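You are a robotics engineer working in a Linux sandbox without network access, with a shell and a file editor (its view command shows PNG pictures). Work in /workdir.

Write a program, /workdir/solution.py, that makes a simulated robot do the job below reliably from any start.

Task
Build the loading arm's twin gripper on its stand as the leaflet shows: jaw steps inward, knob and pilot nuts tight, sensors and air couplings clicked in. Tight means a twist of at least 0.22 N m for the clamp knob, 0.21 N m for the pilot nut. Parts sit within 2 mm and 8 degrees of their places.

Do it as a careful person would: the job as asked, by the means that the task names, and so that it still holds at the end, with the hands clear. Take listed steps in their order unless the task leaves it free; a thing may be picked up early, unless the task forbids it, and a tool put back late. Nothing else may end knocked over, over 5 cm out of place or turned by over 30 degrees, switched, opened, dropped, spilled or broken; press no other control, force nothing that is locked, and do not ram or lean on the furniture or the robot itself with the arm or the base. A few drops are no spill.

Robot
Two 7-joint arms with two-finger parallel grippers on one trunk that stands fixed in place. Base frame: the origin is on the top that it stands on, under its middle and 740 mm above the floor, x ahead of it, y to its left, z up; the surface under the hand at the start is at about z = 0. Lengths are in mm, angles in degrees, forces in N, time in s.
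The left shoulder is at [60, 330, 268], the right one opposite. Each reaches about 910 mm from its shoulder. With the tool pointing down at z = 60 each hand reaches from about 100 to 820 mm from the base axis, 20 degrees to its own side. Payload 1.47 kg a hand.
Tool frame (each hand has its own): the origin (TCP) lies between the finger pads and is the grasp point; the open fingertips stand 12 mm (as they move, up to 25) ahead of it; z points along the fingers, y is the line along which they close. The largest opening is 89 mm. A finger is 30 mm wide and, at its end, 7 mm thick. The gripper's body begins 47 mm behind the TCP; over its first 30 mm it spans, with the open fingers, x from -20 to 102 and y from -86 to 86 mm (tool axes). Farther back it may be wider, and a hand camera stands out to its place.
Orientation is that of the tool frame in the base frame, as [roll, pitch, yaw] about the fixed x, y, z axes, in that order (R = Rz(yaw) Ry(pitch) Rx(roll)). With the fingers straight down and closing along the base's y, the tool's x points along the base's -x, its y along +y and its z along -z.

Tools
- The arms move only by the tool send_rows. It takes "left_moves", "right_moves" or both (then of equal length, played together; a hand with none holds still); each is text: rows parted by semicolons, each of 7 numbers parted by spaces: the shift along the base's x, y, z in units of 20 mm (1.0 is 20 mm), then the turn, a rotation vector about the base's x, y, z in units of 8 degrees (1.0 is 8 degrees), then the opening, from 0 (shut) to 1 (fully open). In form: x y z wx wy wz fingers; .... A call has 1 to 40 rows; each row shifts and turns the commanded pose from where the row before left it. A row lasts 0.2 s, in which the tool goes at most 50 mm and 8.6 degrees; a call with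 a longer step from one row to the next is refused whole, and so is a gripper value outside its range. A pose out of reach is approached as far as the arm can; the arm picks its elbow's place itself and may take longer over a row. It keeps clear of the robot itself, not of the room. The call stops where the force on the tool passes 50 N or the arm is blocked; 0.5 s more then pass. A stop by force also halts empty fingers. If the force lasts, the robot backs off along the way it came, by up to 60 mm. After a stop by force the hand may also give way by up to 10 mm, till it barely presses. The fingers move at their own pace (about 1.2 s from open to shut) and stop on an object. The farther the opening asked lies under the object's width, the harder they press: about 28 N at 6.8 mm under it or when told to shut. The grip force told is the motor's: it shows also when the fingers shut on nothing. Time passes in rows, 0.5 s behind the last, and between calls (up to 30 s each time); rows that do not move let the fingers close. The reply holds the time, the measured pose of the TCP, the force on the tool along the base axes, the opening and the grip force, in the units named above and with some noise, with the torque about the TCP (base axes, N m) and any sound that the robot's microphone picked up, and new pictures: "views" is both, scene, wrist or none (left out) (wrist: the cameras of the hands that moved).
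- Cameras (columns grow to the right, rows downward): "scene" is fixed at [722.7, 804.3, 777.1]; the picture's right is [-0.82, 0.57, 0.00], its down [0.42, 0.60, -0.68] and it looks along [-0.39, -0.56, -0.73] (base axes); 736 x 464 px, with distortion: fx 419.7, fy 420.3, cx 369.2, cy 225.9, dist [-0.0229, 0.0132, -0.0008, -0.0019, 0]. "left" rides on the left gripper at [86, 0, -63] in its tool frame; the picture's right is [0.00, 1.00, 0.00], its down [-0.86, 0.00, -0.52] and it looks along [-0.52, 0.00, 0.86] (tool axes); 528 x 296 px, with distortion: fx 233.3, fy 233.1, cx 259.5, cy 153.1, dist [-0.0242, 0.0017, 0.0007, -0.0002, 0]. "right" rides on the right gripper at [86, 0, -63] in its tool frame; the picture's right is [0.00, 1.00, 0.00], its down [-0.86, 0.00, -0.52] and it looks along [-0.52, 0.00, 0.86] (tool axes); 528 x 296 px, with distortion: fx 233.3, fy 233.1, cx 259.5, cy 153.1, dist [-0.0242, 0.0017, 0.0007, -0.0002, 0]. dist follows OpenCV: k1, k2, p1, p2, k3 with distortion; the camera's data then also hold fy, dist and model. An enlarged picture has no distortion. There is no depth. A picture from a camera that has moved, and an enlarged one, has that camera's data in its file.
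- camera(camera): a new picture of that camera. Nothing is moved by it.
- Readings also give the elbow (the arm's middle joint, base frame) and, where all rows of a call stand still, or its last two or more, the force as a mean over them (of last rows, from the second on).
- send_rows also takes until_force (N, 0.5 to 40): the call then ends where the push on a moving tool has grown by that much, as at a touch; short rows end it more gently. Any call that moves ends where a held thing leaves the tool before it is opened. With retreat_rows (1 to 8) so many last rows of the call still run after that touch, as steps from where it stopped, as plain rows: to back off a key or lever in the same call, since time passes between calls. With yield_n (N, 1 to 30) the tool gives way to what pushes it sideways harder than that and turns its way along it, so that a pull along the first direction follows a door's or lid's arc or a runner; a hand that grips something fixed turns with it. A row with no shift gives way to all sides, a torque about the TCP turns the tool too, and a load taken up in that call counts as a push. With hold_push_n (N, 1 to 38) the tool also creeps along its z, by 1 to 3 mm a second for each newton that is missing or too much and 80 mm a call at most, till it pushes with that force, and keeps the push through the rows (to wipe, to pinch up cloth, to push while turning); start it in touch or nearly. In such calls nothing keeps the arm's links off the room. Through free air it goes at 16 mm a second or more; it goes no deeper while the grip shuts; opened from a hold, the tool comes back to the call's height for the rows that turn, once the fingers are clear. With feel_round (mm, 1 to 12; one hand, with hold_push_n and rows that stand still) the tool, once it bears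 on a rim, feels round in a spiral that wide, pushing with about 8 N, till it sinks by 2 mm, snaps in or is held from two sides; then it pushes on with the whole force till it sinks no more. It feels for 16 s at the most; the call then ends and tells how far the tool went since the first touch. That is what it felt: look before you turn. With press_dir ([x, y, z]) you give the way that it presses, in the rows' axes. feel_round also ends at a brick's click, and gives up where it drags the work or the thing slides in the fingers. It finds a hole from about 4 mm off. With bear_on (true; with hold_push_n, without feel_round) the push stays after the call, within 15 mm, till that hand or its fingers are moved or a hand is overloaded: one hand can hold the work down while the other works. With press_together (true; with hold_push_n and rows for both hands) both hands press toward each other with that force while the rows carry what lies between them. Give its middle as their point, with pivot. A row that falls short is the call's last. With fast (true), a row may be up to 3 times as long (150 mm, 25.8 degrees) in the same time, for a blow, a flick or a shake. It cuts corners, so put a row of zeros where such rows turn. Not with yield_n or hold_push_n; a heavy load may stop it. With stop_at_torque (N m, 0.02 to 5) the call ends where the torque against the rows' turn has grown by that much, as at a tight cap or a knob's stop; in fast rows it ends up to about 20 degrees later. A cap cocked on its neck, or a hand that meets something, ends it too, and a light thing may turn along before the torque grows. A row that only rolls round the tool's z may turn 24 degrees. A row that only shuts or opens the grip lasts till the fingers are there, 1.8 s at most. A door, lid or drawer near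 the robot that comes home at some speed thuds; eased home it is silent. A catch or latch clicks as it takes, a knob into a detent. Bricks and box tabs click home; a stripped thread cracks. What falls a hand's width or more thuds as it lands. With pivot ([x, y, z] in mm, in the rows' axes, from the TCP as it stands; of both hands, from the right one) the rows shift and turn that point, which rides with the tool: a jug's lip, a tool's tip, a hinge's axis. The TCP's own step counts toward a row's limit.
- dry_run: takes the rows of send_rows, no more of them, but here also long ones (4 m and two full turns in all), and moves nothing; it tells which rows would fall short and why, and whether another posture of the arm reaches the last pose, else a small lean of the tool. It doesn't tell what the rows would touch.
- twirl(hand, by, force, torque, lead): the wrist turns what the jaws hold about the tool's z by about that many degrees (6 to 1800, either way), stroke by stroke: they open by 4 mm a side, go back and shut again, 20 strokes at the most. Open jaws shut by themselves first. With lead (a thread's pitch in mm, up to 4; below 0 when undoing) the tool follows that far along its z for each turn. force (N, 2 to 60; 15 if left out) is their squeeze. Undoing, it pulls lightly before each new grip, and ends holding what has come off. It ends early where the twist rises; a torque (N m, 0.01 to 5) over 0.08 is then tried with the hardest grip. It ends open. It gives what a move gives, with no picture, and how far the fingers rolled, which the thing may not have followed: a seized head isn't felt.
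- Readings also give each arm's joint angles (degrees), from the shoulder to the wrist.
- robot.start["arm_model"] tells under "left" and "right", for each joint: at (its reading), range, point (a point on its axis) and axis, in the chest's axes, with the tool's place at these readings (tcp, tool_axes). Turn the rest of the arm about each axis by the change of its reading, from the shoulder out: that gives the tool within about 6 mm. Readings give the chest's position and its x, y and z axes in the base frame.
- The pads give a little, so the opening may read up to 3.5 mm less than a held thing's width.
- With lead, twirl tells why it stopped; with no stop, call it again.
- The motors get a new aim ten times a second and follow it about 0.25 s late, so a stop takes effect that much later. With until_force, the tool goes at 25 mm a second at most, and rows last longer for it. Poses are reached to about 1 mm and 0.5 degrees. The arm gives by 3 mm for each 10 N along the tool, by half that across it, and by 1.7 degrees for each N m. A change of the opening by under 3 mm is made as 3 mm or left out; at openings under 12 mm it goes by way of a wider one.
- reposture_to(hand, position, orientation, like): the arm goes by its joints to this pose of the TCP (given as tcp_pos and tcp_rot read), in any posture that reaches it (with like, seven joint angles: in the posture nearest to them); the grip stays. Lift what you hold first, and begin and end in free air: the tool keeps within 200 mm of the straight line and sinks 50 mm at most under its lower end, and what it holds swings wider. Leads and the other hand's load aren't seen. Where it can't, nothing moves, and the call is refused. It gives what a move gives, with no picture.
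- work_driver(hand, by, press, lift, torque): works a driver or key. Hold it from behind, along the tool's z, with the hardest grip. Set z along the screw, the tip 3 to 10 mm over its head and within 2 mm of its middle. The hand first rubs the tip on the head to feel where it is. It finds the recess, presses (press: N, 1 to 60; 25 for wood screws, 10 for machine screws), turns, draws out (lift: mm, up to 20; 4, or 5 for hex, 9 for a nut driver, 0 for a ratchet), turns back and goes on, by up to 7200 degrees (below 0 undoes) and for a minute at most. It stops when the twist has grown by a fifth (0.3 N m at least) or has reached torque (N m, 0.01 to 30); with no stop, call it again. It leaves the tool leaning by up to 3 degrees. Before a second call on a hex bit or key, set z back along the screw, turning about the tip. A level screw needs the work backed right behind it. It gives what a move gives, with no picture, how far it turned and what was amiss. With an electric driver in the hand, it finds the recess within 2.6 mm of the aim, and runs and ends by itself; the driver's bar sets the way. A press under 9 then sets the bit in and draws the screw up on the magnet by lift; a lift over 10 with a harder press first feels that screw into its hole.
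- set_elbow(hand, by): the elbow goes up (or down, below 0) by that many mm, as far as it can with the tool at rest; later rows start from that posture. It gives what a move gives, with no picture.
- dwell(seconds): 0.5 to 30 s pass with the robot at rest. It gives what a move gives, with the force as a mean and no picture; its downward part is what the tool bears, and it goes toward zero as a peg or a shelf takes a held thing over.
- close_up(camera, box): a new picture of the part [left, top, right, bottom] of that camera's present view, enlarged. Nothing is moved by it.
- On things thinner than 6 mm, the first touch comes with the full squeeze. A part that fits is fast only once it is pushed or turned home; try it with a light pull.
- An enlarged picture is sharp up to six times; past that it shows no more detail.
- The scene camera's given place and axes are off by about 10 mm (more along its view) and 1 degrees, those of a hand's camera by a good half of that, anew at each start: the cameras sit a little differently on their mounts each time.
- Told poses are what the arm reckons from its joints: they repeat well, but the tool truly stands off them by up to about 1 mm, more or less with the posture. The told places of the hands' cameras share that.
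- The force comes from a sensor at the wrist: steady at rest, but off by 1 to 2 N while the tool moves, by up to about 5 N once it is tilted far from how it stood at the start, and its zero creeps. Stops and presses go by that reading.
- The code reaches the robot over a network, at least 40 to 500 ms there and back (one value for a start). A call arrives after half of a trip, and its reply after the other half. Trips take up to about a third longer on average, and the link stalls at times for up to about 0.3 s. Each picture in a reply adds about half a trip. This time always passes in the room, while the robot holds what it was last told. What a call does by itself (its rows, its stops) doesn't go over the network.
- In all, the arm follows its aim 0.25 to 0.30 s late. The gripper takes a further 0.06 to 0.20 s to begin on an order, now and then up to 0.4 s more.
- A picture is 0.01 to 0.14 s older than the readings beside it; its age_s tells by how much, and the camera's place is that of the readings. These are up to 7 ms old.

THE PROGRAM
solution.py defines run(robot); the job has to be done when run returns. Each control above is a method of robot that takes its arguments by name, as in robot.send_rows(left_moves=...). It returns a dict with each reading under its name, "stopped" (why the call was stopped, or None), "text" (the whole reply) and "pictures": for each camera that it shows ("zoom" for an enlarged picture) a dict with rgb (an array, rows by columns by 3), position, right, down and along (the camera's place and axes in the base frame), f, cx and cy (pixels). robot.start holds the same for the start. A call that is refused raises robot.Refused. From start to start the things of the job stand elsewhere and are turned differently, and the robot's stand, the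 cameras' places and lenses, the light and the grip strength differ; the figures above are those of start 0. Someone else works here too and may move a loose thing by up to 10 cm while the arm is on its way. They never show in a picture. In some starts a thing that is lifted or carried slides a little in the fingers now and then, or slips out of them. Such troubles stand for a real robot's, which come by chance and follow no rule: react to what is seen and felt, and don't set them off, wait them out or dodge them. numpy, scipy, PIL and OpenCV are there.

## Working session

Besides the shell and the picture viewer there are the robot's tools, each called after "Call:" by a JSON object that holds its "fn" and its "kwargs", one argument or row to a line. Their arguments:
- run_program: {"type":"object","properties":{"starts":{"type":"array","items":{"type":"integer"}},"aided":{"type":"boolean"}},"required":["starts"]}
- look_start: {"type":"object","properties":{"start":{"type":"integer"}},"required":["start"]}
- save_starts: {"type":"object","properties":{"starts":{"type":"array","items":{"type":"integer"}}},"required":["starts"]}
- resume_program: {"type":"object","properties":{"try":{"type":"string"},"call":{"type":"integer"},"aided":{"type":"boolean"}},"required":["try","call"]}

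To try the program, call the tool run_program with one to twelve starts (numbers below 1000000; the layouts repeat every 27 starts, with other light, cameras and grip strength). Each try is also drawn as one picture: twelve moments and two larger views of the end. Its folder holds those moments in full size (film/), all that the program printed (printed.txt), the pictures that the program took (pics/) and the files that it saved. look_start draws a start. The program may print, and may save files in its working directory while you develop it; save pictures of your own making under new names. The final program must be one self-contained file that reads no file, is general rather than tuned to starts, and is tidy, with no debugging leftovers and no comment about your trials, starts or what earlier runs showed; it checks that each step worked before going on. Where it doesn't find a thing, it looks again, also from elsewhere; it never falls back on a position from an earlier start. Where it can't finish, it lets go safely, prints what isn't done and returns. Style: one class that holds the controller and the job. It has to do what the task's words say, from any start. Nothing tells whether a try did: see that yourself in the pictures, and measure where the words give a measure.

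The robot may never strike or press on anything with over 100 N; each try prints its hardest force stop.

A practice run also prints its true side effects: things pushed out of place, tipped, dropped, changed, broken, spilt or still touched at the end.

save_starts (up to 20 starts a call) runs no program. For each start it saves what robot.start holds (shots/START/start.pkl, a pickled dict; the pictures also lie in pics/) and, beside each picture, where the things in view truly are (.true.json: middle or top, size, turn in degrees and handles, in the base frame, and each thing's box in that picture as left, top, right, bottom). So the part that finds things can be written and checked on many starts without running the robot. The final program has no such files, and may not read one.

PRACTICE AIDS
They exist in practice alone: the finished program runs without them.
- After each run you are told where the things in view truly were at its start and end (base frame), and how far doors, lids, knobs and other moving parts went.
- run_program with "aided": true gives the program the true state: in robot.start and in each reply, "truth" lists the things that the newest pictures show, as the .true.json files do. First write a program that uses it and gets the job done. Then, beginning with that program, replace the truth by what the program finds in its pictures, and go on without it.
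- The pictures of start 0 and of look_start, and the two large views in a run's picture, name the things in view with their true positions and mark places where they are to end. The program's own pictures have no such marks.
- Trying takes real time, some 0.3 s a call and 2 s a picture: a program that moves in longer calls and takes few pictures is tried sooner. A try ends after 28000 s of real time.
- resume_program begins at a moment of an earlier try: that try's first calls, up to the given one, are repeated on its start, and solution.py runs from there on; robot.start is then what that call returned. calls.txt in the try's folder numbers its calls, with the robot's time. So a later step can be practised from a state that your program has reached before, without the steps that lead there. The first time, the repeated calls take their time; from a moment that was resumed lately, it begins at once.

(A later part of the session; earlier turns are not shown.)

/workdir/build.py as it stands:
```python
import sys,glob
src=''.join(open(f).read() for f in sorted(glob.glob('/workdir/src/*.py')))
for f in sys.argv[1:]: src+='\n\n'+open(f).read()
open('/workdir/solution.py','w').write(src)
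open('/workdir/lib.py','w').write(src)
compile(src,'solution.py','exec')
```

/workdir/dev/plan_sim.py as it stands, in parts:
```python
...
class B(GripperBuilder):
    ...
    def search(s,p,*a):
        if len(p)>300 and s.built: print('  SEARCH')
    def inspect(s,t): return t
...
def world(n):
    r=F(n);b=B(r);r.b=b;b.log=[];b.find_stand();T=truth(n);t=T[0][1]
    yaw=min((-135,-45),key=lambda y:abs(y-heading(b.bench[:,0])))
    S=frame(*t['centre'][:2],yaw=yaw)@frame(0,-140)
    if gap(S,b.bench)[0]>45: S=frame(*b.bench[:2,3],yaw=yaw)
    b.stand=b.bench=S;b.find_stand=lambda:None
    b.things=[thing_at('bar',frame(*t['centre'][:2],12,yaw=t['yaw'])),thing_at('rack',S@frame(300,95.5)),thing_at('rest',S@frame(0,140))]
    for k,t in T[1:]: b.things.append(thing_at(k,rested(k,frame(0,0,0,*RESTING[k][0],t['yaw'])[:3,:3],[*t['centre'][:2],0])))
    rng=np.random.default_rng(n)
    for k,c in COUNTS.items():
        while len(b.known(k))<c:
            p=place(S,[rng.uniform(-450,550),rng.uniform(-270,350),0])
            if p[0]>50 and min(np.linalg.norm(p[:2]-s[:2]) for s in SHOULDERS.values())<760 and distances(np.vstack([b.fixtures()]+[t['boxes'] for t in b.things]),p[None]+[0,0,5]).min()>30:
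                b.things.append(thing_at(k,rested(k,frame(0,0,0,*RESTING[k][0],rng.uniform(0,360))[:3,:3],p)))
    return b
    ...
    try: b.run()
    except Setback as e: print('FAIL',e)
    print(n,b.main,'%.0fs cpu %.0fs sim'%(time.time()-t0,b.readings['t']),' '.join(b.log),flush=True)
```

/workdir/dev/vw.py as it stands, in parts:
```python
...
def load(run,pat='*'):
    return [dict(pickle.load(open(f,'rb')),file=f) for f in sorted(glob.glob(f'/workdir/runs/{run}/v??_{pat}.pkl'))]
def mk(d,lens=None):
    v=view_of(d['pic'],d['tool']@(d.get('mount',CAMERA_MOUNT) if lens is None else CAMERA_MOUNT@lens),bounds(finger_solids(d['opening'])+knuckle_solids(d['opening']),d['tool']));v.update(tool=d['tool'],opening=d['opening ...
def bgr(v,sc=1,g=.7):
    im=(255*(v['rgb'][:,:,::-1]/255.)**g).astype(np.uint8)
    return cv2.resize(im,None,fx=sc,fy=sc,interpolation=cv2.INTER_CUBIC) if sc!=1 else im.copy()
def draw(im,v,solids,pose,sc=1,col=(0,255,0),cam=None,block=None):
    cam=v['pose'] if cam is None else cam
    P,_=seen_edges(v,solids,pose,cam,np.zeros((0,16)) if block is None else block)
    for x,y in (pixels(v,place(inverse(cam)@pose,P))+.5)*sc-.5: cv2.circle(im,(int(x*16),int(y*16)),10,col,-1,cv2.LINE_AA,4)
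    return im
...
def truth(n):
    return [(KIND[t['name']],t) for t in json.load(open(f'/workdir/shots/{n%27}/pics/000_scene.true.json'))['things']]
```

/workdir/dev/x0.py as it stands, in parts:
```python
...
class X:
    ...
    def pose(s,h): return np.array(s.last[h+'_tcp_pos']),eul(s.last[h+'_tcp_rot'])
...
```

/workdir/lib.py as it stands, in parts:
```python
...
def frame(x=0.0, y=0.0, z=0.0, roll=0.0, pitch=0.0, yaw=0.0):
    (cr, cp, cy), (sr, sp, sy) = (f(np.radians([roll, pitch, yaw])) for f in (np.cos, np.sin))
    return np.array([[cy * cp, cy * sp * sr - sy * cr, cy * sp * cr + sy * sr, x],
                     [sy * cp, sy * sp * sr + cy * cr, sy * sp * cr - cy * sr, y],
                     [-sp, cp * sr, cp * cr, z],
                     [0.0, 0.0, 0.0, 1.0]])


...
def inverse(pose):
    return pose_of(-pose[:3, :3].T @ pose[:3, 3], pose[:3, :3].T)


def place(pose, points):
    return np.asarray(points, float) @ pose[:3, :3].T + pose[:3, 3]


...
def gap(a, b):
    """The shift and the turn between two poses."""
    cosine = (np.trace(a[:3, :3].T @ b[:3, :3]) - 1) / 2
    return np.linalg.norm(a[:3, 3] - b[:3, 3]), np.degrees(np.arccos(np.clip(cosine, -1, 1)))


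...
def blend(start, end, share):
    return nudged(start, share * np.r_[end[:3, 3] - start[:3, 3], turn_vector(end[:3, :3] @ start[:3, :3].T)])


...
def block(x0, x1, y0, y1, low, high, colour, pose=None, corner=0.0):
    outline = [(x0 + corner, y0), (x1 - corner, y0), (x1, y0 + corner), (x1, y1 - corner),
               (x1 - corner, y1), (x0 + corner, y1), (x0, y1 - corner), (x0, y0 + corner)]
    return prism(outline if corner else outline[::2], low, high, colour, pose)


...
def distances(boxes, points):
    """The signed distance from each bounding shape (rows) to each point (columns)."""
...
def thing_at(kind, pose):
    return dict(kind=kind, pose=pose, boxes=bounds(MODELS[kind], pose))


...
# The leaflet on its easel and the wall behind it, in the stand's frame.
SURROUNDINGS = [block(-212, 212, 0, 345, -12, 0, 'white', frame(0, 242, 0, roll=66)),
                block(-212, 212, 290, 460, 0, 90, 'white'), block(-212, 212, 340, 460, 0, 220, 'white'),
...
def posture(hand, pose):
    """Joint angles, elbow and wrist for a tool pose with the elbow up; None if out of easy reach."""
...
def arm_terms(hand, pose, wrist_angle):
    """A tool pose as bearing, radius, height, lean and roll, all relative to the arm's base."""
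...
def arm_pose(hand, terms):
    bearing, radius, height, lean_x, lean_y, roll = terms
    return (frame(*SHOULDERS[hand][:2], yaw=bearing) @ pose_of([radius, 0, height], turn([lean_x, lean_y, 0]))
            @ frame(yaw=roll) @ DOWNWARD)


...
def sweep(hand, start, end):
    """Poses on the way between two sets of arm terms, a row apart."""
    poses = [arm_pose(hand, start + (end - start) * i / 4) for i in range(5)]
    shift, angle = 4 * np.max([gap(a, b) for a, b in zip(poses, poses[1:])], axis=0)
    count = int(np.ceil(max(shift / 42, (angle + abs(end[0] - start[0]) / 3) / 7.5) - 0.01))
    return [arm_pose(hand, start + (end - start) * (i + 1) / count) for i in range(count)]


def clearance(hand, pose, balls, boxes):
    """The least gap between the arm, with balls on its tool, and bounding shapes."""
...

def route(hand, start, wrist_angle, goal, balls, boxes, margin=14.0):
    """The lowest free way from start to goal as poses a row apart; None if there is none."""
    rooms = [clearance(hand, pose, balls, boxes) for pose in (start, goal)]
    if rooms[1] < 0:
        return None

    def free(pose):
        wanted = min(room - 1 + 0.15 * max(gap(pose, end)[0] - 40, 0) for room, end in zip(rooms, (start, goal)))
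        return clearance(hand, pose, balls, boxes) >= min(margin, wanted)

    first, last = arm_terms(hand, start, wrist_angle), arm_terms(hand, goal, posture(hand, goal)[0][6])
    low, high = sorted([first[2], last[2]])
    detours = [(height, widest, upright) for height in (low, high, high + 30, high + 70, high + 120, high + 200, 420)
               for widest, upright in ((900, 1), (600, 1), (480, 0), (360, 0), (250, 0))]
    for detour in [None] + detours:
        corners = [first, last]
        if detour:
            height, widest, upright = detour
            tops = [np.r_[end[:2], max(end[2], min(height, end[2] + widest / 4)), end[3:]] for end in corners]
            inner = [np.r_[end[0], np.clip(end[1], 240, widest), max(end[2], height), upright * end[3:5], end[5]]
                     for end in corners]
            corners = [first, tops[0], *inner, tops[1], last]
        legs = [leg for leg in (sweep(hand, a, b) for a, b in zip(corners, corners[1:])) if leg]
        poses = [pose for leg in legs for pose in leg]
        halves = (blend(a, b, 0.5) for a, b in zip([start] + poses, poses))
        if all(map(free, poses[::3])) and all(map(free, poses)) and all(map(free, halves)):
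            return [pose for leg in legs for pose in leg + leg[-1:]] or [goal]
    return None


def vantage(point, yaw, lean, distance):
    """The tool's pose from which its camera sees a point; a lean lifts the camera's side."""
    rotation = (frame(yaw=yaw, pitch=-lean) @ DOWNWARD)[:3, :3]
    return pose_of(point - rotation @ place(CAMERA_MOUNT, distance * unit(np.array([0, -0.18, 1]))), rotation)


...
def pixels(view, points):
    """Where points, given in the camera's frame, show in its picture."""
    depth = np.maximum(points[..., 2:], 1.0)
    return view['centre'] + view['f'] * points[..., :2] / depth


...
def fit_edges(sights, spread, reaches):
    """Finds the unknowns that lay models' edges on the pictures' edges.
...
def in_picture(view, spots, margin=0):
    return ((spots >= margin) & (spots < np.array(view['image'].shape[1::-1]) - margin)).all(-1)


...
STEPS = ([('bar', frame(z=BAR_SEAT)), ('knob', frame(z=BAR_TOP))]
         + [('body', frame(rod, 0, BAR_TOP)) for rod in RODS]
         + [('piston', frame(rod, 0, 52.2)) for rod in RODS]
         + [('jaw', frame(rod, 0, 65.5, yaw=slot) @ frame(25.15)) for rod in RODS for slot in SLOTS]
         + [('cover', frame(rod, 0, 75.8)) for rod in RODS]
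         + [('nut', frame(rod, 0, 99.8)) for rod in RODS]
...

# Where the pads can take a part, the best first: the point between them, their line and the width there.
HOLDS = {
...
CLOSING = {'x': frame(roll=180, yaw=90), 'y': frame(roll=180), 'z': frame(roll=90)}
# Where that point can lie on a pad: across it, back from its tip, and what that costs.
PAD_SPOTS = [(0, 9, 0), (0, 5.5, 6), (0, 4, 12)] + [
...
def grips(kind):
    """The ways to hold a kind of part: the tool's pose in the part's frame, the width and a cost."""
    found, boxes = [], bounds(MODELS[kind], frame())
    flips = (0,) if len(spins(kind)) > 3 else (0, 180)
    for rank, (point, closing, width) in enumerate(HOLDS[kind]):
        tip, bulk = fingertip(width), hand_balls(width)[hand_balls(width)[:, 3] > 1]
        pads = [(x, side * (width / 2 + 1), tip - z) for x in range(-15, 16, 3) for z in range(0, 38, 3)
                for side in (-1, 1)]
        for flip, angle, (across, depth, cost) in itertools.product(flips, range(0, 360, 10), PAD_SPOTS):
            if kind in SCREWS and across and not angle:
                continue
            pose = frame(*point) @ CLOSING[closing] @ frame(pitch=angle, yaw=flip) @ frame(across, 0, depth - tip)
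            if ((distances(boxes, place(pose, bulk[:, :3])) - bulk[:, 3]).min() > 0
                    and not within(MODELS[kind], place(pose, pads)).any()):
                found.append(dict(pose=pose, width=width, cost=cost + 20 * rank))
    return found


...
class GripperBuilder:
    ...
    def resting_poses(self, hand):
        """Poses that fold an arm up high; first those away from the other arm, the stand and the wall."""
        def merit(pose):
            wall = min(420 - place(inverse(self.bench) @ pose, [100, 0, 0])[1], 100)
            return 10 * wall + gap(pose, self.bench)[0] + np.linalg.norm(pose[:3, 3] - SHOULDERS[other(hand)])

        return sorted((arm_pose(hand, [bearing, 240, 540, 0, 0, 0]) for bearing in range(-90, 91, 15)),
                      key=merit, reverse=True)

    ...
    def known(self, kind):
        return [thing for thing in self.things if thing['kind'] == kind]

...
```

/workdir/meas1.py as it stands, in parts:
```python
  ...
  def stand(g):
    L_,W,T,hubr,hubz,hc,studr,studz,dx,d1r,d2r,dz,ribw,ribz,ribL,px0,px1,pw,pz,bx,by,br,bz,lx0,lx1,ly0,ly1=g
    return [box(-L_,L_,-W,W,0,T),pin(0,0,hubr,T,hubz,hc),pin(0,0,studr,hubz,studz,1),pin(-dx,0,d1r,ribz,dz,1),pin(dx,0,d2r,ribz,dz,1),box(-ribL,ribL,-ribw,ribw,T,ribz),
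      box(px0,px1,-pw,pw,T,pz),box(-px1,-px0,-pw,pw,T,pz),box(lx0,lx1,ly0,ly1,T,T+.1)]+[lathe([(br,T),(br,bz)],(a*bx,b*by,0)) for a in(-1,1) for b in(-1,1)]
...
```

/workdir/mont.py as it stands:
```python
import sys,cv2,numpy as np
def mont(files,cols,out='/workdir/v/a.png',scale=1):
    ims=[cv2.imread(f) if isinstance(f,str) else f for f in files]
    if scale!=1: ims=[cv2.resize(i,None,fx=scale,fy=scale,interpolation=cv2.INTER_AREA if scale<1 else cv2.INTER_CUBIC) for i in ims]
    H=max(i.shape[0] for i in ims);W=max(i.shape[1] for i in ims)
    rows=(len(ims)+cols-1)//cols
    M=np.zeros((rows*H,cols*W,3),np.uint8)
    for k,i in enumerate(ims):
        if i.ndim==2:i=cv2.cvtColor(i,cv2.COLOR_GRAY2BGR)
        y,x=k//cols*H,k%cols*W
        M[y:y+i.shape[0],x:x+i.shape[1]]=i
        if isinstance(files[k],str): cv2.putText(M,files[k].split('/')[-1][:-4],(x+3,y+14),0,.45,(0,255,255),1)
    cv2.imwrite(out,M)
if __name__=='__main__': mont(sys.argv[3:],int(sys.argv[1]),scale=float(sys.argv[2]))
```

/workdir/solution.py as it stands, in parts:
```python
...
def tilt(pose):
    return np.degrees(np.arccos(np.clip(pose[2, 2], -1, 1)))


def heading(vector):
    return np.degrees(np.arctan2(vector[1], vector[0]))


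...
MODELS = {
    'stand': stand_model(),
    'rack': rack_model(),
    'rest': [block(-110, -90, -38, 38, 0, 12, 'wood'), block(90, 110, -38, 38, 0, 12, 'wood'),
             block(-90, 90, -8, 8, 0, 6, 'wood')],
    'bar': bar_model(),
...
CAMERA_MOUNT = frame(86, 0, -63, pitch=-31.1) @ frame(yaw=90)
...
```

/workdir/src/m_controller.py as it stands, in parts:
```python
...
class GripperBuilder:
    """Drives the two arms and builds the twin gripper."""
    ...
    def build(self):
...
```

View /workdir/v/a.png

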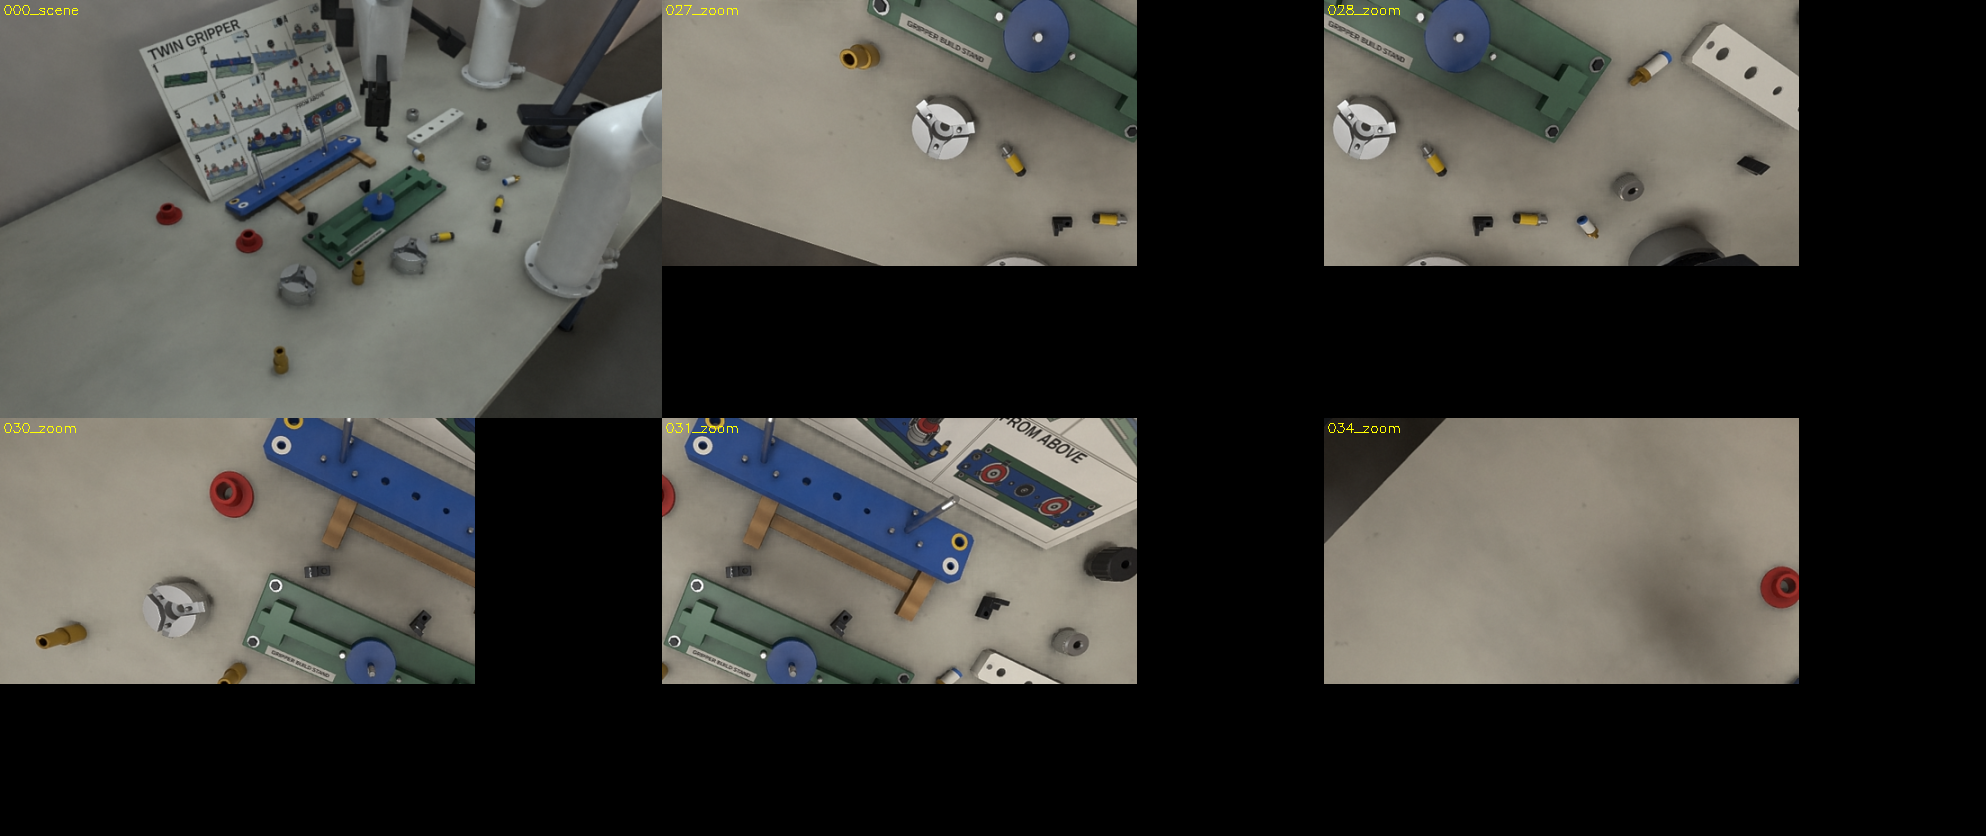

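```bash
cd /workdir && cat > t2.py <<'E'
from vw import *
from mont import mont
ims=[]
for n in (0,1,4,8):
    run=f'007_start{n}';L,S=pickle.load(open(f'runs/{run}/cal2.pk','rb'))
    t=truth(n)[0][1];print(n,'bar',place(inverse(S),t['centre']).round(1))
    V=[mk(d,L) for d in load(run,'sur')+load(run,'cal')]
    sheet=[block(-203,203,0,334,-0.3,0,'white')];P=S@frame(0,250,0,roll=65.8)
    def sh(v):
        p=place(P,[(x,y,0) for x in(-200,-100,0,100,200) for y in (0,100,200)]);l=place(inverse(v['pose']),p);return (in_picture(v,pixels(v,l))&(l[:,2]>20)).mean()
    V=sorted(V,key=sh)[::-1][:3]
    def poses(v): return lambda c:(S@frame(c[0],250+c[1],c[2],roll=65.8+c[3],yaw=c[4]),v['pose'])
    c,s=fit_edges([(v,sheet,v['fingers'],poses(v)) for v in V],[10,10,3,2,2],[10,8,6,4,3,2,1.5,1.5]);print(c,s)
    for v in V[:2]: ims.append(draw(bgr(v),v,sheet,poses(v)(c)[0]))
mont(ims,4,scale=.75)
E
./py t2.py
```

```text
0 bar [  1.  111.   55.4]
[ 2.9   6.82 -5.55  0.01 -0.16] [0.7  0.67 0.8 ]
1 bar [  0.  139.9  54.5]
[ 1.67  5.66 -1.68 -0.17  0.05] [0.73 0.84 0.78]
4 bar [-36.4 198.2  50. ]
[ 1.64  2.64 -1.98  0.17  0.02] [0.83 0.84 0.69]
8 bar [-68.7  82.3  50.1]
[-0.43  0.68 -0.54  0.68  0.01] [0.6  0.86 0.79]
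```

View /workdir/v/a.png

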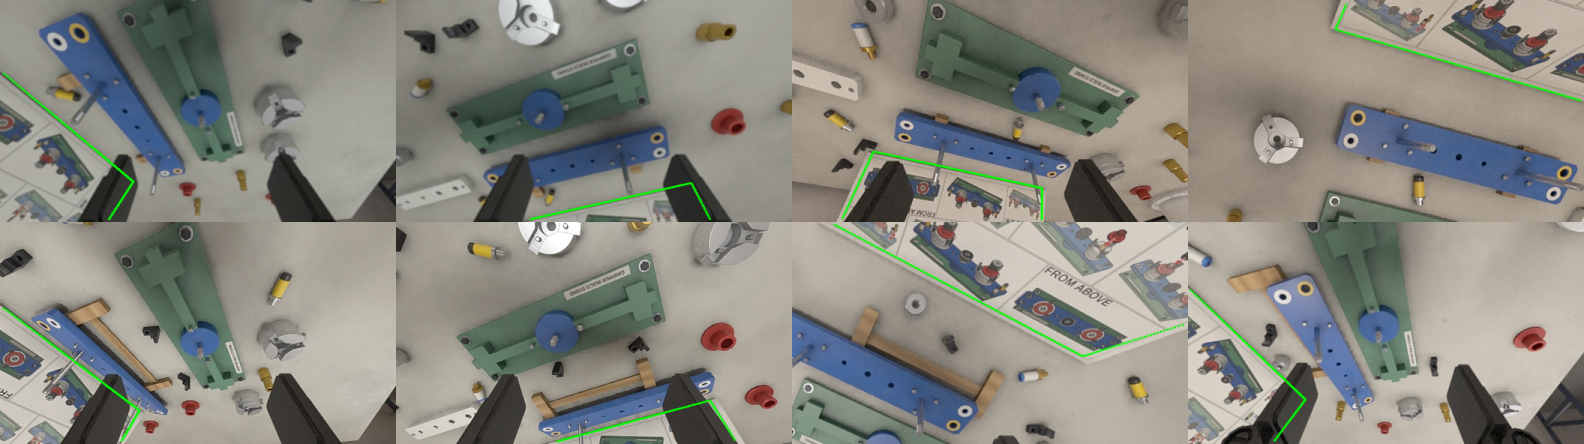

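```bash
cd /workdir && python3 - <<'E'
s=open('src/f_plan.py').read()
old=s[s.index('# Where the pads can take'):s.index('# Where that point can lie')]
new='''# Where the pads can take a part: the point between them, the tool's turn there, the width, and what it costs.
ACROSS, ALONG, UPRIGHT = frame(roll=180), frame(roll=180, yaw=90), frame(roll=90)
HOLDS = {
    'bar': [((0, 0, 12), ACROSS, 58, 0)] + [((x, 0, 6), frame(roll=180 + skew), 58 + bool(skew), 25 + 2 * abs(skew))
                                            for x in (-31, 31) for skew in (0, -10, 10, -17, 17)],
    'knob': [((0, 0, 21), ACROSS, 35, 0)],
    'body': [((0, 7, 27), ALONG, 58, 0)],
    'piston': [((0, 0, 36), ACROSS, 16, 0), ((0, 0, 11), ACROSS, 21, 20)],
    'jaw': [((8, 0, 21.5), ACROSS, 12, 0), ((0, 0, 6.5), ALONG, 26, 20), ((10, 0, 14.4), UPRIGHT, 29, 40)],
    'cover': [((0, 0, 19), ACROSS, 26, 0), ((0, 0, 2.3), ACROSS, 48, 20)],
    'nut': [((0, 0, 12), ACROSS, 27, 0)],
    'coupling': [((0, 0, 28), ACROSS, 13, 0)],
    'sensor': [((0, 0, 32), ACROSS, 13, 0)],
}
'''
s=s.replace(old,new)
s=s.replace("for rank, (point, closing, width) in enumerate(HOLDS[kind]):","for point, closing, width, hold_cost in HOLDS[kind]:")
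s=s.replace("CLOSING[closing]","closing").replace("cost + 20 * rank","hold_cost + cost")
open('src/f_plan.py','w').write(s)
s=open('src/b_models.py').read()
s=s.replace("block(-212, 212, 0, 345, -12, 0, 'white', frame(0, 242, 0, roll=66))","block(-210, 210, 0, 345, -12, 0, 'white', frame(0, 247, 0, roll=66))")
open('src/b_models.py','w').write(s)
E
./py build.py; cat > t.py <<'E'
from plan_sim import *
import lib
orig=lib.route
def rt(hand,start,wa,goal,balls,boxes,margin=14.):
    r=orig(hand,start,wa,goal,balls,boxes,margin)
    if r is None and goal[2,3]<500:
        oc=lib.clearance
        def cl(h,p,b,x):
            c=oc(h,p,b,x)
            if c<4: 
                d=distances(x,place(p,b[:,:3]))-b[:,3];i,j=np.unravel_index(d.argmin(),d.shape)
                print(p[:3,3].round(),round(c,1),i,len(x),b[j].round(),end='; ')
            return c
        lib.clearance=cl;orig(hand,start,wa,goal,balls,boxes,margin)
        raise SystemExit
    return r
lib.route=rt
b=world(0)
b.run()
E
./py t.py | cut -c1-2500
```

```text
[ 410. -123.  115.] -48.5 17 110 [ 92.   0. -79.  23.]; [ 410. -123.  115.] -48.5 17 110 [ 92.   0. -79.  23.]; [ 378. -127.  114.] -32.0 17 110 [ 92.   0. -79.  23.]; [424. 262. 135.] -0.3 70 110 [ 8. -6. 41.  0.]; [410. 264. 135.] -2.2 30 110 [-14.   7.  24.   1.]; [240. 156. 119.] 3.1 61 110 [21. -6. 41.  0.]; [ 394. -150.  138.] -25.6 17 110 [ 92.   0. -79.  23.]; [ 355. -159.  138.] -24.6 17 110 [ 92.   0. -79.  23.]; [410. 264. 138.] -0.3 30 110 [-14.   7.  24.   1.]; [ 371. -185.  168.] -11.2 15 110 [ 92.   0. -79.  23.]; [ 345. -219.  208.] -30.4 3 110 [   0.    0. -230.   55.]; [ 301. -219.  208.] -30.4 3 110 [   0.    0. -230.   55.]; [ 299. -216.  208.] -30.4 3 110 [   0.    0. -230.   55.]; [ 299. -215.  200.] -22.3 3 110 [   0.    0. -230.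   55.]; [ 284. -181.  179.] -0.0 3 110 [   0.    0. -230.   55.]; [ 315. -251.  258.] -80.4 3 110 [   0.    0. -230.   55.]; [ 315. -251.  258.] -80.4 3 110 [   0.    0. -230.   55.]; [ 299. -216.  236.] -58.3 3 110 [   0.    0. -230.   55.]; [ 299. -215.  207.] -29.4 3 110 [   0.    0. -230.   55.]; [ 284. -181.  189.] -9.9 3 110 [   0.    0. -230.   55.]; [ 315. -251.  259.] -80.9 3 110 [   0.    0. -230.   55.]; [ 315. -251.  259.] -80.9 3 110 [   0.    0. -230.   55.]; [ 303. -223.  251.] -72.8 3 110 [   0.    0. -230.   55.]; [ 301. -220.  216.] -38.3 3 110 [   0.    0. -230.   55.]; [ 284. -181.  205.] -25.5 3 110 [   0.    0. -230.   55.]; [ 315. -251.  259.] -80.9 3 110 [   0.    0. -230.   55.]; [ 315. -251.  259.] -80.9 3 110 [   0.    0. -230.   55.]; [ 305. -227.  261.] -82.8 3 110 [   0.    0. -230.   55.]; [ 303. -223.  223.] -45.5 3 110 [   0.    0. -230.   55.]; [ 287. -187.  217.] -38.4 3 110 [   0.    0. -230.   55.]; 
```

```bash
cd /workdir && python3 - <<'E'
s=open('src/c_arm.py').read()
old=s[s.index("def route("):s.index('def vantage(')]
new='''def detours(first, last):
    """Corners, in arm terms, of ways between two poses: the plain and low ways first, then random ones."""
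    def over(end, height):
        return np.r_[end[:2], max(end[2], height), end[3:]]

    yield [first, last]
    low, high = sorted([first[2], last[2]])
    for height in (low, high, high + 30, high + 70, high + 120, high + 200):
        for widest, upright in ((900, 1), (600, 1), (480, 0), (360, 0), (250, 0)):
            tops = [over(end, min(height, end[2] + widest / 4)) for end in (first, last)]
            inner = [np.r_[end[0], np.clip(end[1], 240, widest), max(end[2], height), upright * end[3:5], end[5]]
                     for end in (first, last)]
            yield [first, tops[0], *inner, tops[1], last]
    random = np.random.default_rng(0)
    for _ in range(150):
        shares = np.sort(random.random((2, 6)), axis=0)
        inner = first + shares * (last - first)
        inner[:, 1:3] = random.uniform([220, 100], [600, 380], (2, 2))
        yield [first, over(first, first[2] + random.uniform(0, 80)), *inner,
               over(last, last[2] + random.uniform(0, 80)), last]


def route(hand, start, wrist_angle, goal, balls, boxes, margin=14.0):
    """A free way from start to goal as poses a row apart; None if none is found."""
    rooms = [clearance(hand, pose, balls, boxes) for pose in (start, goal)]
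    if rooms[1] < 0:
        return None

    def free(pose):
        wanted = min(room - 1 + 0.15 * max(gap(pose, end)[0] - 40, 0) for room, end in zip(rooms, (start, goal)))
        return clearance(hand, pose, balls, boxes) >= min(margin, wanted)

    for corners in detours(arm_terms(hand, start, wrist_angle), arm_terms(hand, goal, posture(hand, goal)[0][6])):
        if all(free(arm_pose(hand, corner)) for corner in corners[1:-1]):
            legs = [leg for leg in (sweep(hand, a, b) for a, b in zip(corners, corners[1:])) if leg]
            poses = [pose for leg in legs for pose in leg]
            halves = (blend(a, b, 0.5) for a, b in zip([start] + poses, poses))
            if all(map(free, poses[::3])) and all(map(free, poses)) and all(map(free, halves)):
                return [pose for leg in legs for pose in leg + leg[-1:]] or [goal]
    return None


'''
s=s.replace(old,new)
open('src/c_arm.py','w').write(s)
s=open('src/m_controller.py').read()
s=s.replace("arm_pose(hand, [bearing, 240, 540, 0, 0, 0]) for bearing in range(-90, 91, 15)","arm_pose(hand, [bearing, 380, 740, 0, -70, 0]) for bearing in range(-90, 91, 15)")
s=s.replace("wall = min(420 - place(inverse(self.bench) @ pose, [100, 0, 0])[1], 100)","wall = min(420 - place(inverse(self.bench), pose[:3, 3])[1], 130)")
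open('src/m_controller.py','w').write(s)
s=open('dev/plan_sim.py').read()
s=s.replace("""    if gap(S,b.bench)[0]>45: S=frame(*b.bench[:2,3],yaw=yaw)
""","""    if gap(S,b.bench)[0]>30: S=frame(*b.bench[:2,3],yaw=yaw)
    if n in(0,1,4,8): S=pickle.load(open(f'runs/007_start{n}/cal2.pk','rb'))[1]
    Bp=frame(*t['centre'],yaw=t['yaw'],roll={4:-17,8:-20}.get(n,0))@frame(z=-43)
""").replace("thing_at('bar',frame(*t['centre'][:2],12,yaw=t['yaw']))","thing_at('bar',Bp)")
s=s.replace("if len(p)>300 and s.built: print('  SEARCH')","if len(p)>300 and s.built: raise SystemError")
s=s.replace("    except Setback as e: print('FAIL',e)","    except (Setback,SystemError) as e: print('FAIL',e,STEPS[len(b.built)%20][0],[place(inverse(b.stand),t['pose'][:3,3]).round() for t in b.known(STEPS[len(b.built)%20][0])])")
open('dev/plan_sim.py','w').write(s)
E
./py build.py; ./py -c "
from lib import *
print(posture('left',arm_pose('left',[0,380,740,0,-70,0])))"; (timeout 560 ./py dev/plan_sim.py 0 4 6 8 10 > /tmp/a.txt 2>&1 & timeout 560 ./py dev/plan_sim.py 3 5 7 9 11 > /tmp/b.txt 2>&1; wait); cat /tmp/a.txt /tmp/b.txt | cut -c1-400 | head -60
```

```text
(array([-0.00000000e+00, -3.97033571e+01,  0.00000000e+00,  1.02372177e+02,
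        9.54286200e-15,  4.73311798e+01, -1.72596810e-14]), array([-86.78066749, 330.        , 526.96078014]), array([181.90239177, 330.        , 753.06233622]))
0 left 108s cpu 809s sim ba:15 kn:0 bo:0 bo:0 pi:14 pi:13 ja:11 ja:13 ja:24 ja*:42L19 ja:12 ja*:49L19 ja:11 ja*:39L19 ja:11 co:12 co:12 nu:7 nu*:34L10 nu:6 co*:119L3 co:88L63 co*:119L3 co:88L63 se:71L62 se/S*:105L3 se:83L52
4 left 91s cpu 655s sim ba:93L7 kn:0 bo:0 bo:0 pi:13 pi:14 ja:10 ja:16 ja:11 ja:13 ja*:50L30 ja:11 ! ! ! ja*:92 ja:13 co:12 co:12 nu:6 nu:7 co:81L63 co:87L63 se:81L52 se*:114L17 se:81L62
FAIL  sensor [array([-115.,   71.,    9.])]
6 left 112s cpu 645s sim ba:18 kn:1 bo:0 bo:0 pi:14 pi:13 ja:11 ja:13 ja:12 ja:11 ja:12 ja:36 co:12 co*:34L10 co:12 nu:7 nu:6 co*:118L3 co:87L63 co*:120L3 co:88L63 se*:112L3 se:80L63
8 left 92s cpu 730s sim ba:81L22 kn:0 bo:0 bo:0 pi:13 pi:13 ja:10 ja:12 ja:10 ja:30 ja:41 ja*:33L10 ja:11 co:12 co:12 nu:6 nu:6 co*:118L3 co:88L63 co*:120L6 co:88L63 se*:117L23 se:80L63 se*:107L7 se:80L63
10 left 104s cpu 782s sim ba:16 kn*:22L10 kn:0 bo:0 bo*:22L10 bo:0 pi:13 pi:13 ja:11 ja:13 ja:12 ja:12 ja*:81L19 ja:11 ja*:64L40 ja:11 co:12 co:12 nu:6 nu:7 co*:119L3 co:88L63 co*:121L3 co:88L63 se:70L62 se*:105L7 se:81L63
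FAIL  jaw [array([272., 392.,   0.])]
3 right 42s cpu 369s sim ba:24 kn*:30L19 kn:0 bo*:28L19 bo:0 bo*:38L19 bo:0 pi:14 pi:13 ja:10 ja:11 ja:13 ja:12 ja:15
```

```bash
cd /workdir && cat > dev/hook.py <<'E'
import pickle, time, os, traceback
RESUME=None
STOP=99
TRUE_PRINT=print
class Dev(GripperBuilder):
    n=0;k=0
    def log(s,*a):
        with open('log.txt','a') as f: TRUE_PRINT('%d %.0f'%(s.n,s.readings['t']),*a,file=f)
    def call(s,control,**a):
        r=GripperBuilder.call(s,control,**a);s.n+=1;h=s.hand
        if control=='close_up': s.pic=r['pictures']['zoom'];return r
        if control=='camera': return r
        extra=[l for l in r['text'].split('\n') if not l.startswith(('left_','right_','t:','chest'))]
        o={k:v for k,v in a.items() if k not in('views','left_moves','right_moves','hand','press_dir','position','orientation','like')}
        mv=a.get(h+'_moves','')
        s.log(' .',control[:5],mv.count(';')+1,o or '',np.round(r[h+'_tcp_pos'],1),'F',r[h+'_contact_force'],'T',r[h+'_torque'],'w',r[h+'_width'],'J3 %d J7 %d'%tuple(r[h+'_joint angles'][i] for i in(2,6)),[e for e in extra if not e.startswith('stops so far')] or '')
        return r
    def look(s,*a,**k):
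        v=GripperBuilder.look(s,*a,**k);v['n']=s.n;s.last=v
        p=s.pic;pickle.dump(dict(pic=dict(rgb=None,png=cv2.imencode('.png',p['rgb'])[1],f=p['f'],cx=p['cx'],cy=p['cy']),tool=v['tool'],opening=v['opening'],hand=s.hand,mount=s.mounts.get(s.hand,CAMERA_MOUNT),stand=s.stand,built=len(s.built),held=s.held,things=[dict(t) for t in s.things]),open('w%04d.pkl'%s.n,'wb'))
        return v
    def rel(s,t): return '%s%s y%d t%d e%.2f c%.2f'%(t['kind'],place(inverse(s.stand),t['pose'][:3,3]).round().astype(int),heading((inverse(s.stand)@t['pose'])[:,0]),tilt(t['pose']),t.get('edges',0),t.get('colour',0))
    def calibrate(s):
        GripperBuilder.calibrate(s);s.log('CAL',s.hand,(inverse(CAMERA_MOUNT)@s.mounts[s.hand])[:3,3].round(1),s.stand[:3,3].round(1),heading(s.stand[:,0]).round(2))
    def search(s,p,*a):
        GripperBuilder.search(s,p,*a);s.log('SEARCH',s.hand,len(p),{k:len(s.known(k)) for k in MODELS if s.known(k)})
        if len(p)>300: s.log('   ','; '.join(s.rel(t) for t in s.things))
    def inspect(s,t):
        r=GripperBuilder.inspect(s,t);s.log('INSPECT',s.rel(t),'->',s.rel(r) if r else None);return r
    def grasp(s,p):
        s.log('GRASP',p['hand'],p['thing']['kind'],'move' if p['goal'] is not None else 'direct','cost %d lean %d open %d'%(p['cost'],180-tilt(p['take']['tool']),p['take']['opening']),p['take']['tool'][:3,3].round(1))
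        GripperBuilder.grasp(s,p)
    def travel(s,g,o=None):
        r=GripperBuilder.travel(s,g,o)
        if not r: s.log('NOWAY',g[0][:3,3].round())
        return r
    def see_held(s,v):
        r=GripperBuilder.see_held(s,v);s.log('HELD',r);return r
    def see_stand(s,*a):
        r=GripperBuilder.see_stand(s,*a);s.log('STAND',(r[:3,3]-s.stand[:3,3]).round(2),round(gap(r,s.stand)[1],2));return r
    def line_up(s,*a):
        r=GripperBuilder.line_up(s,*a);s.log('SEAT',r['tool'][:3,3].round(1),'lean %d'%(180-tilt(r['tool'])));return r
    def check_seated(s,*a):
        r=GripperBuilder.check_seated(s,*a);s.log('CHECK',a[0],r);return r
    def fit(s,kind,seat):
        if len(s.built)>=STOP: raise KeyError
        s.log('STEP',len(s.built),kind,'real %d'%(time.time()-T0))
        pickle.dump({k:v for k,v in s.__dict__.items() if k not in('robot','readings','pic','last')},open('state%d.pk'%s.n,'wb'))
        GripperBuilder.fit(s,kind,seat)
    def prepare(s):
        if RESUME: s.__dict__.update(pickle.load(open(RESUME,'rb')))
        else: GripperBuilder.prepare(s)
def print(*a):
    B.log('PRINT',*a);TRUE_PRINT(B.n,*a)
def run(robot):
    global B,T0
    T0=time.time();np.set_printoptions(precision=2,suppress=True,linewidth=250,legacy='1.25')
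    if 'pictures' not in robot.start: robot.start['pictures']={}
    B=Dev(robot)
    try: B.run()
    except KeyError:
        if len(B.built)<STOP: TRUE_PRINT(traceback.format_exc()[-900:])
    except Exception: TRUE_PRINT(traceback.format_exc()[-900:])
    TRUE_PRINT('built',len(B.built),'t',B.readings['t'],'real',round(time.time()-T0))
E
cat > mk.sh <<'E'
#!/bin/bash
# mk.sh [STOP] [RESUME]
cd /workdir; sed -e "s#^STOP=99#STOP=${1:-99}#" -e "s#^RESUME=None#RESUME=${2:+'$2' or }None#" dev/hook.py > /tmp/hook.py; ./py build.py /tmp/hook.py; cp solution.py /tmp/sol.py; ./py build.py; cp /tmp/sol.py solution.py
E
chmod +x mk.sh; ./mk.sh 3; grep -n "^STOP\|^RESUME" solution.py
(timeout 900 ./py -c "
import faulthandler;faulthandler.dump_traceback_later(200,exit=True)
from plan_sim import *
b=world(5)
class L(list):
    def append(s,x): print(x,end=' ',flush=True)
b.log=L();b.run()" > /tmp/b.txt 2>&1 &)
```

```text
1675:RESUME=None
1676:STOP=3
```

Call:
{"fn": "run_program", "kwargs": {
  "starts": [0,1]
}}

```text
start 0: the program ran to its end; ended at 449 s after 107 calls; force stops 0; side effects: none; picture: runs/008_start0/film.png
truly, at the start (base frame, mm): carrier bar middle [445.0, 119.0, 55.0], turned 43.0 degrees; gripper body middle [392.0, 383.0, 18.0], turned 23.0 degrees; wedge piston middle [705.0, 358.0, 23.0], turned -174.0 degrees; jaw cover middle [640.0, 296.0, 12.0], turned 132.0 degrees; stepped jaw middle [241.0, 255.0, 15.0], turned -127.0 degrees; stepped jaw middle [366.0, -135.0, 15.0], turned -35.0 degrees; stepped jaw middle [323.0, -251.0, 15.0], turned -180.0 degrees; gripper body middle [318.0, 303.0, 18.0], turned -87.0 degrees; wedge piston middle [516.0, 381.0, 23.0], turned 125.0 degrees; jaw cover middle [583.0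, 548.0, 12.0], turned 61.0 degrees; stepped jaw middle [77.0, -57.0, 15.0], turned 92.0 degrees; stepped jaw middle [197.0, 216.0, 15.0], turned 92.0 degrees; stepped jaw middle [314.0, -170.0, 15.0], turned -127.0 degrees; clamp knob middle [100.0, -204.0, 16.0], turned 79.0 degrees; pilot nut middle [24.0, -175.0, 11.0], turned -10.0 degrees; jaw sensor middle [327.0, -73.0, 7.0], turned -145.0 degrees
truly, at the end (base frame, mm): carrier bar middle [368.0, 198.0, 71.0], turned -135.0 degrees; gripper body middle [429.0, 260.0, 58.0], turned -15.0 degrees; wedge piston middle [705.0, 358.0, 23.0], turned -174.0 degrees; jaw cover middle [640.0, 296.0, 12.0], turned 132.0 degrees; stepped jaw middle [241.0, 255.0, 15.0], turned -127.0 degrees; stepped jaw middle [323.0, -251.0, 15.0], turned -180.0 degrees; gripper body middle [318.0, 303.0, 18.0], turned -87.0 degrees; wedge piston middle [516.0, 381.0, 23.0], turned 125.0 degrees; jaw cover middle [583.0, 548.0, 12.0], turned 61.0 degrees; stepped jaw middle [77.0, -57.0, 15.0], turned 92.0 degrees; stepped jaw middle [197.0, 216.0, 15.0], turned 92.0 degrees; stepped jaw middle [314.0, -170.0, 15.0], turned -127.0 degrees; clamp knob middle [368.0, 198.0, 56.0], turned 25.0 degrees; pilot nut middle [24.0, -175.0, 11.0], turned -10.0 degrees; jaw sensor middle [327.0, -73.0, 7.0], turned -145.0 degrees; air coupling middle [165.0, 294.0, 8.0], turned -151.0 degrees
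built 3 t 448.2 real 804

start 1: the program ran to its end; ended at 435 s after 108 calls; force stops 0; side effects: none; picture: runs/008_start1/film.png
truly, at the start (base frame, mm): carrier bar middle [467.0, -99.0, 55.0], turned -45.0 degrees; gripper body middle [191.0, -232.0, 18.0], turned 136.0 degrees; wedge piston middle [133.0, 101.0, 23.0], turned 138.0 degrees; jaw cover middle [166.0, 228.0, 12.0], turned -146.0 degrees; stepped jaw middle [887.0, -317.0, 15.0], turned 146.0 degrees; stepped jaw middle [563.0, -448.0, 15.0], turned -135.0 degrees; stepped jaw middle [831.0, -354.0, 15.0], turned 3.0 degrees; gripper body middle [271.0, 46.0, 18.0], turned -6.0 degrees; wedge piston middle [160.0, -23.0, 23.0], turned 81.0 degrees; jaw cover middle [128.0, -130.0, 12.0], turned 28.0 degrees; stepped jaw middle [770.0, -156.0, 15.0], turned -95.0 degrees; stepped jaw middle [357.0, -337.0, 15.0], turned 48.0 degrees; stepped jaw middle [675.0, -186.0, 15.0], turned -51.0 degrees; clamp knob middle [697.0, -326.0, 16.0], turned 45.0 degrees; pilot nut middle [295.0, -313.0, 11.0], turned 33.0 degrees; jaw sensor middle [670.0, -249.0, 7.0], turned -9.0 degrees
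truly, at the end (base frame, mm): carrier bar middle [368.0, -198.0, 71.0], turned -45.0 degrees; gripper body middle [191.0, -232.0, 18.0], turned 136.0 degrees; wedge piston middle [133.0, 101.0, 23.0], turned 138.0 degrees; jaw cover middle [166.0, 228.0, 12.0], turned -146.0 degrees; stepped jaw middle [887.0, -317.0, 15.0], turned 146.0 degrees; stepped jaw middle [563.0, -448.0, 15.0], turned -135.0 degrees; stepped jaw middle [831.0, -354.0, 15.0], turned 3.0 degrees; gripper body middle [310.0, -136.0, 58.0], turned -45.0 degrees; wedge piston middle [160.0, -23.0, 23.0], turned 81.0 degrees; jaw cover middle [128.0, -130.0, 12.0], turned 28.0 degrees; stepped jaw middle [770.0, -156.0, 15.0], turned -95.0 degrees; stepped jaw middle [357.0, -337.0, 15.0], turned 48.0 degrees; stepped jaw middle [675.0, -186.0, 15.0], turned -51.0 degrees; clamp knob middle [368.0, -198.0, 56.0], turned -137.0 degrees; pilot nut middle [295.0, -313.0, 11.0], turned 33.0 degrees; jaw sensor middle [670.0, -249.0, 7.0], turned -9.0 degrees
built 3 t 433.9 real 802
```

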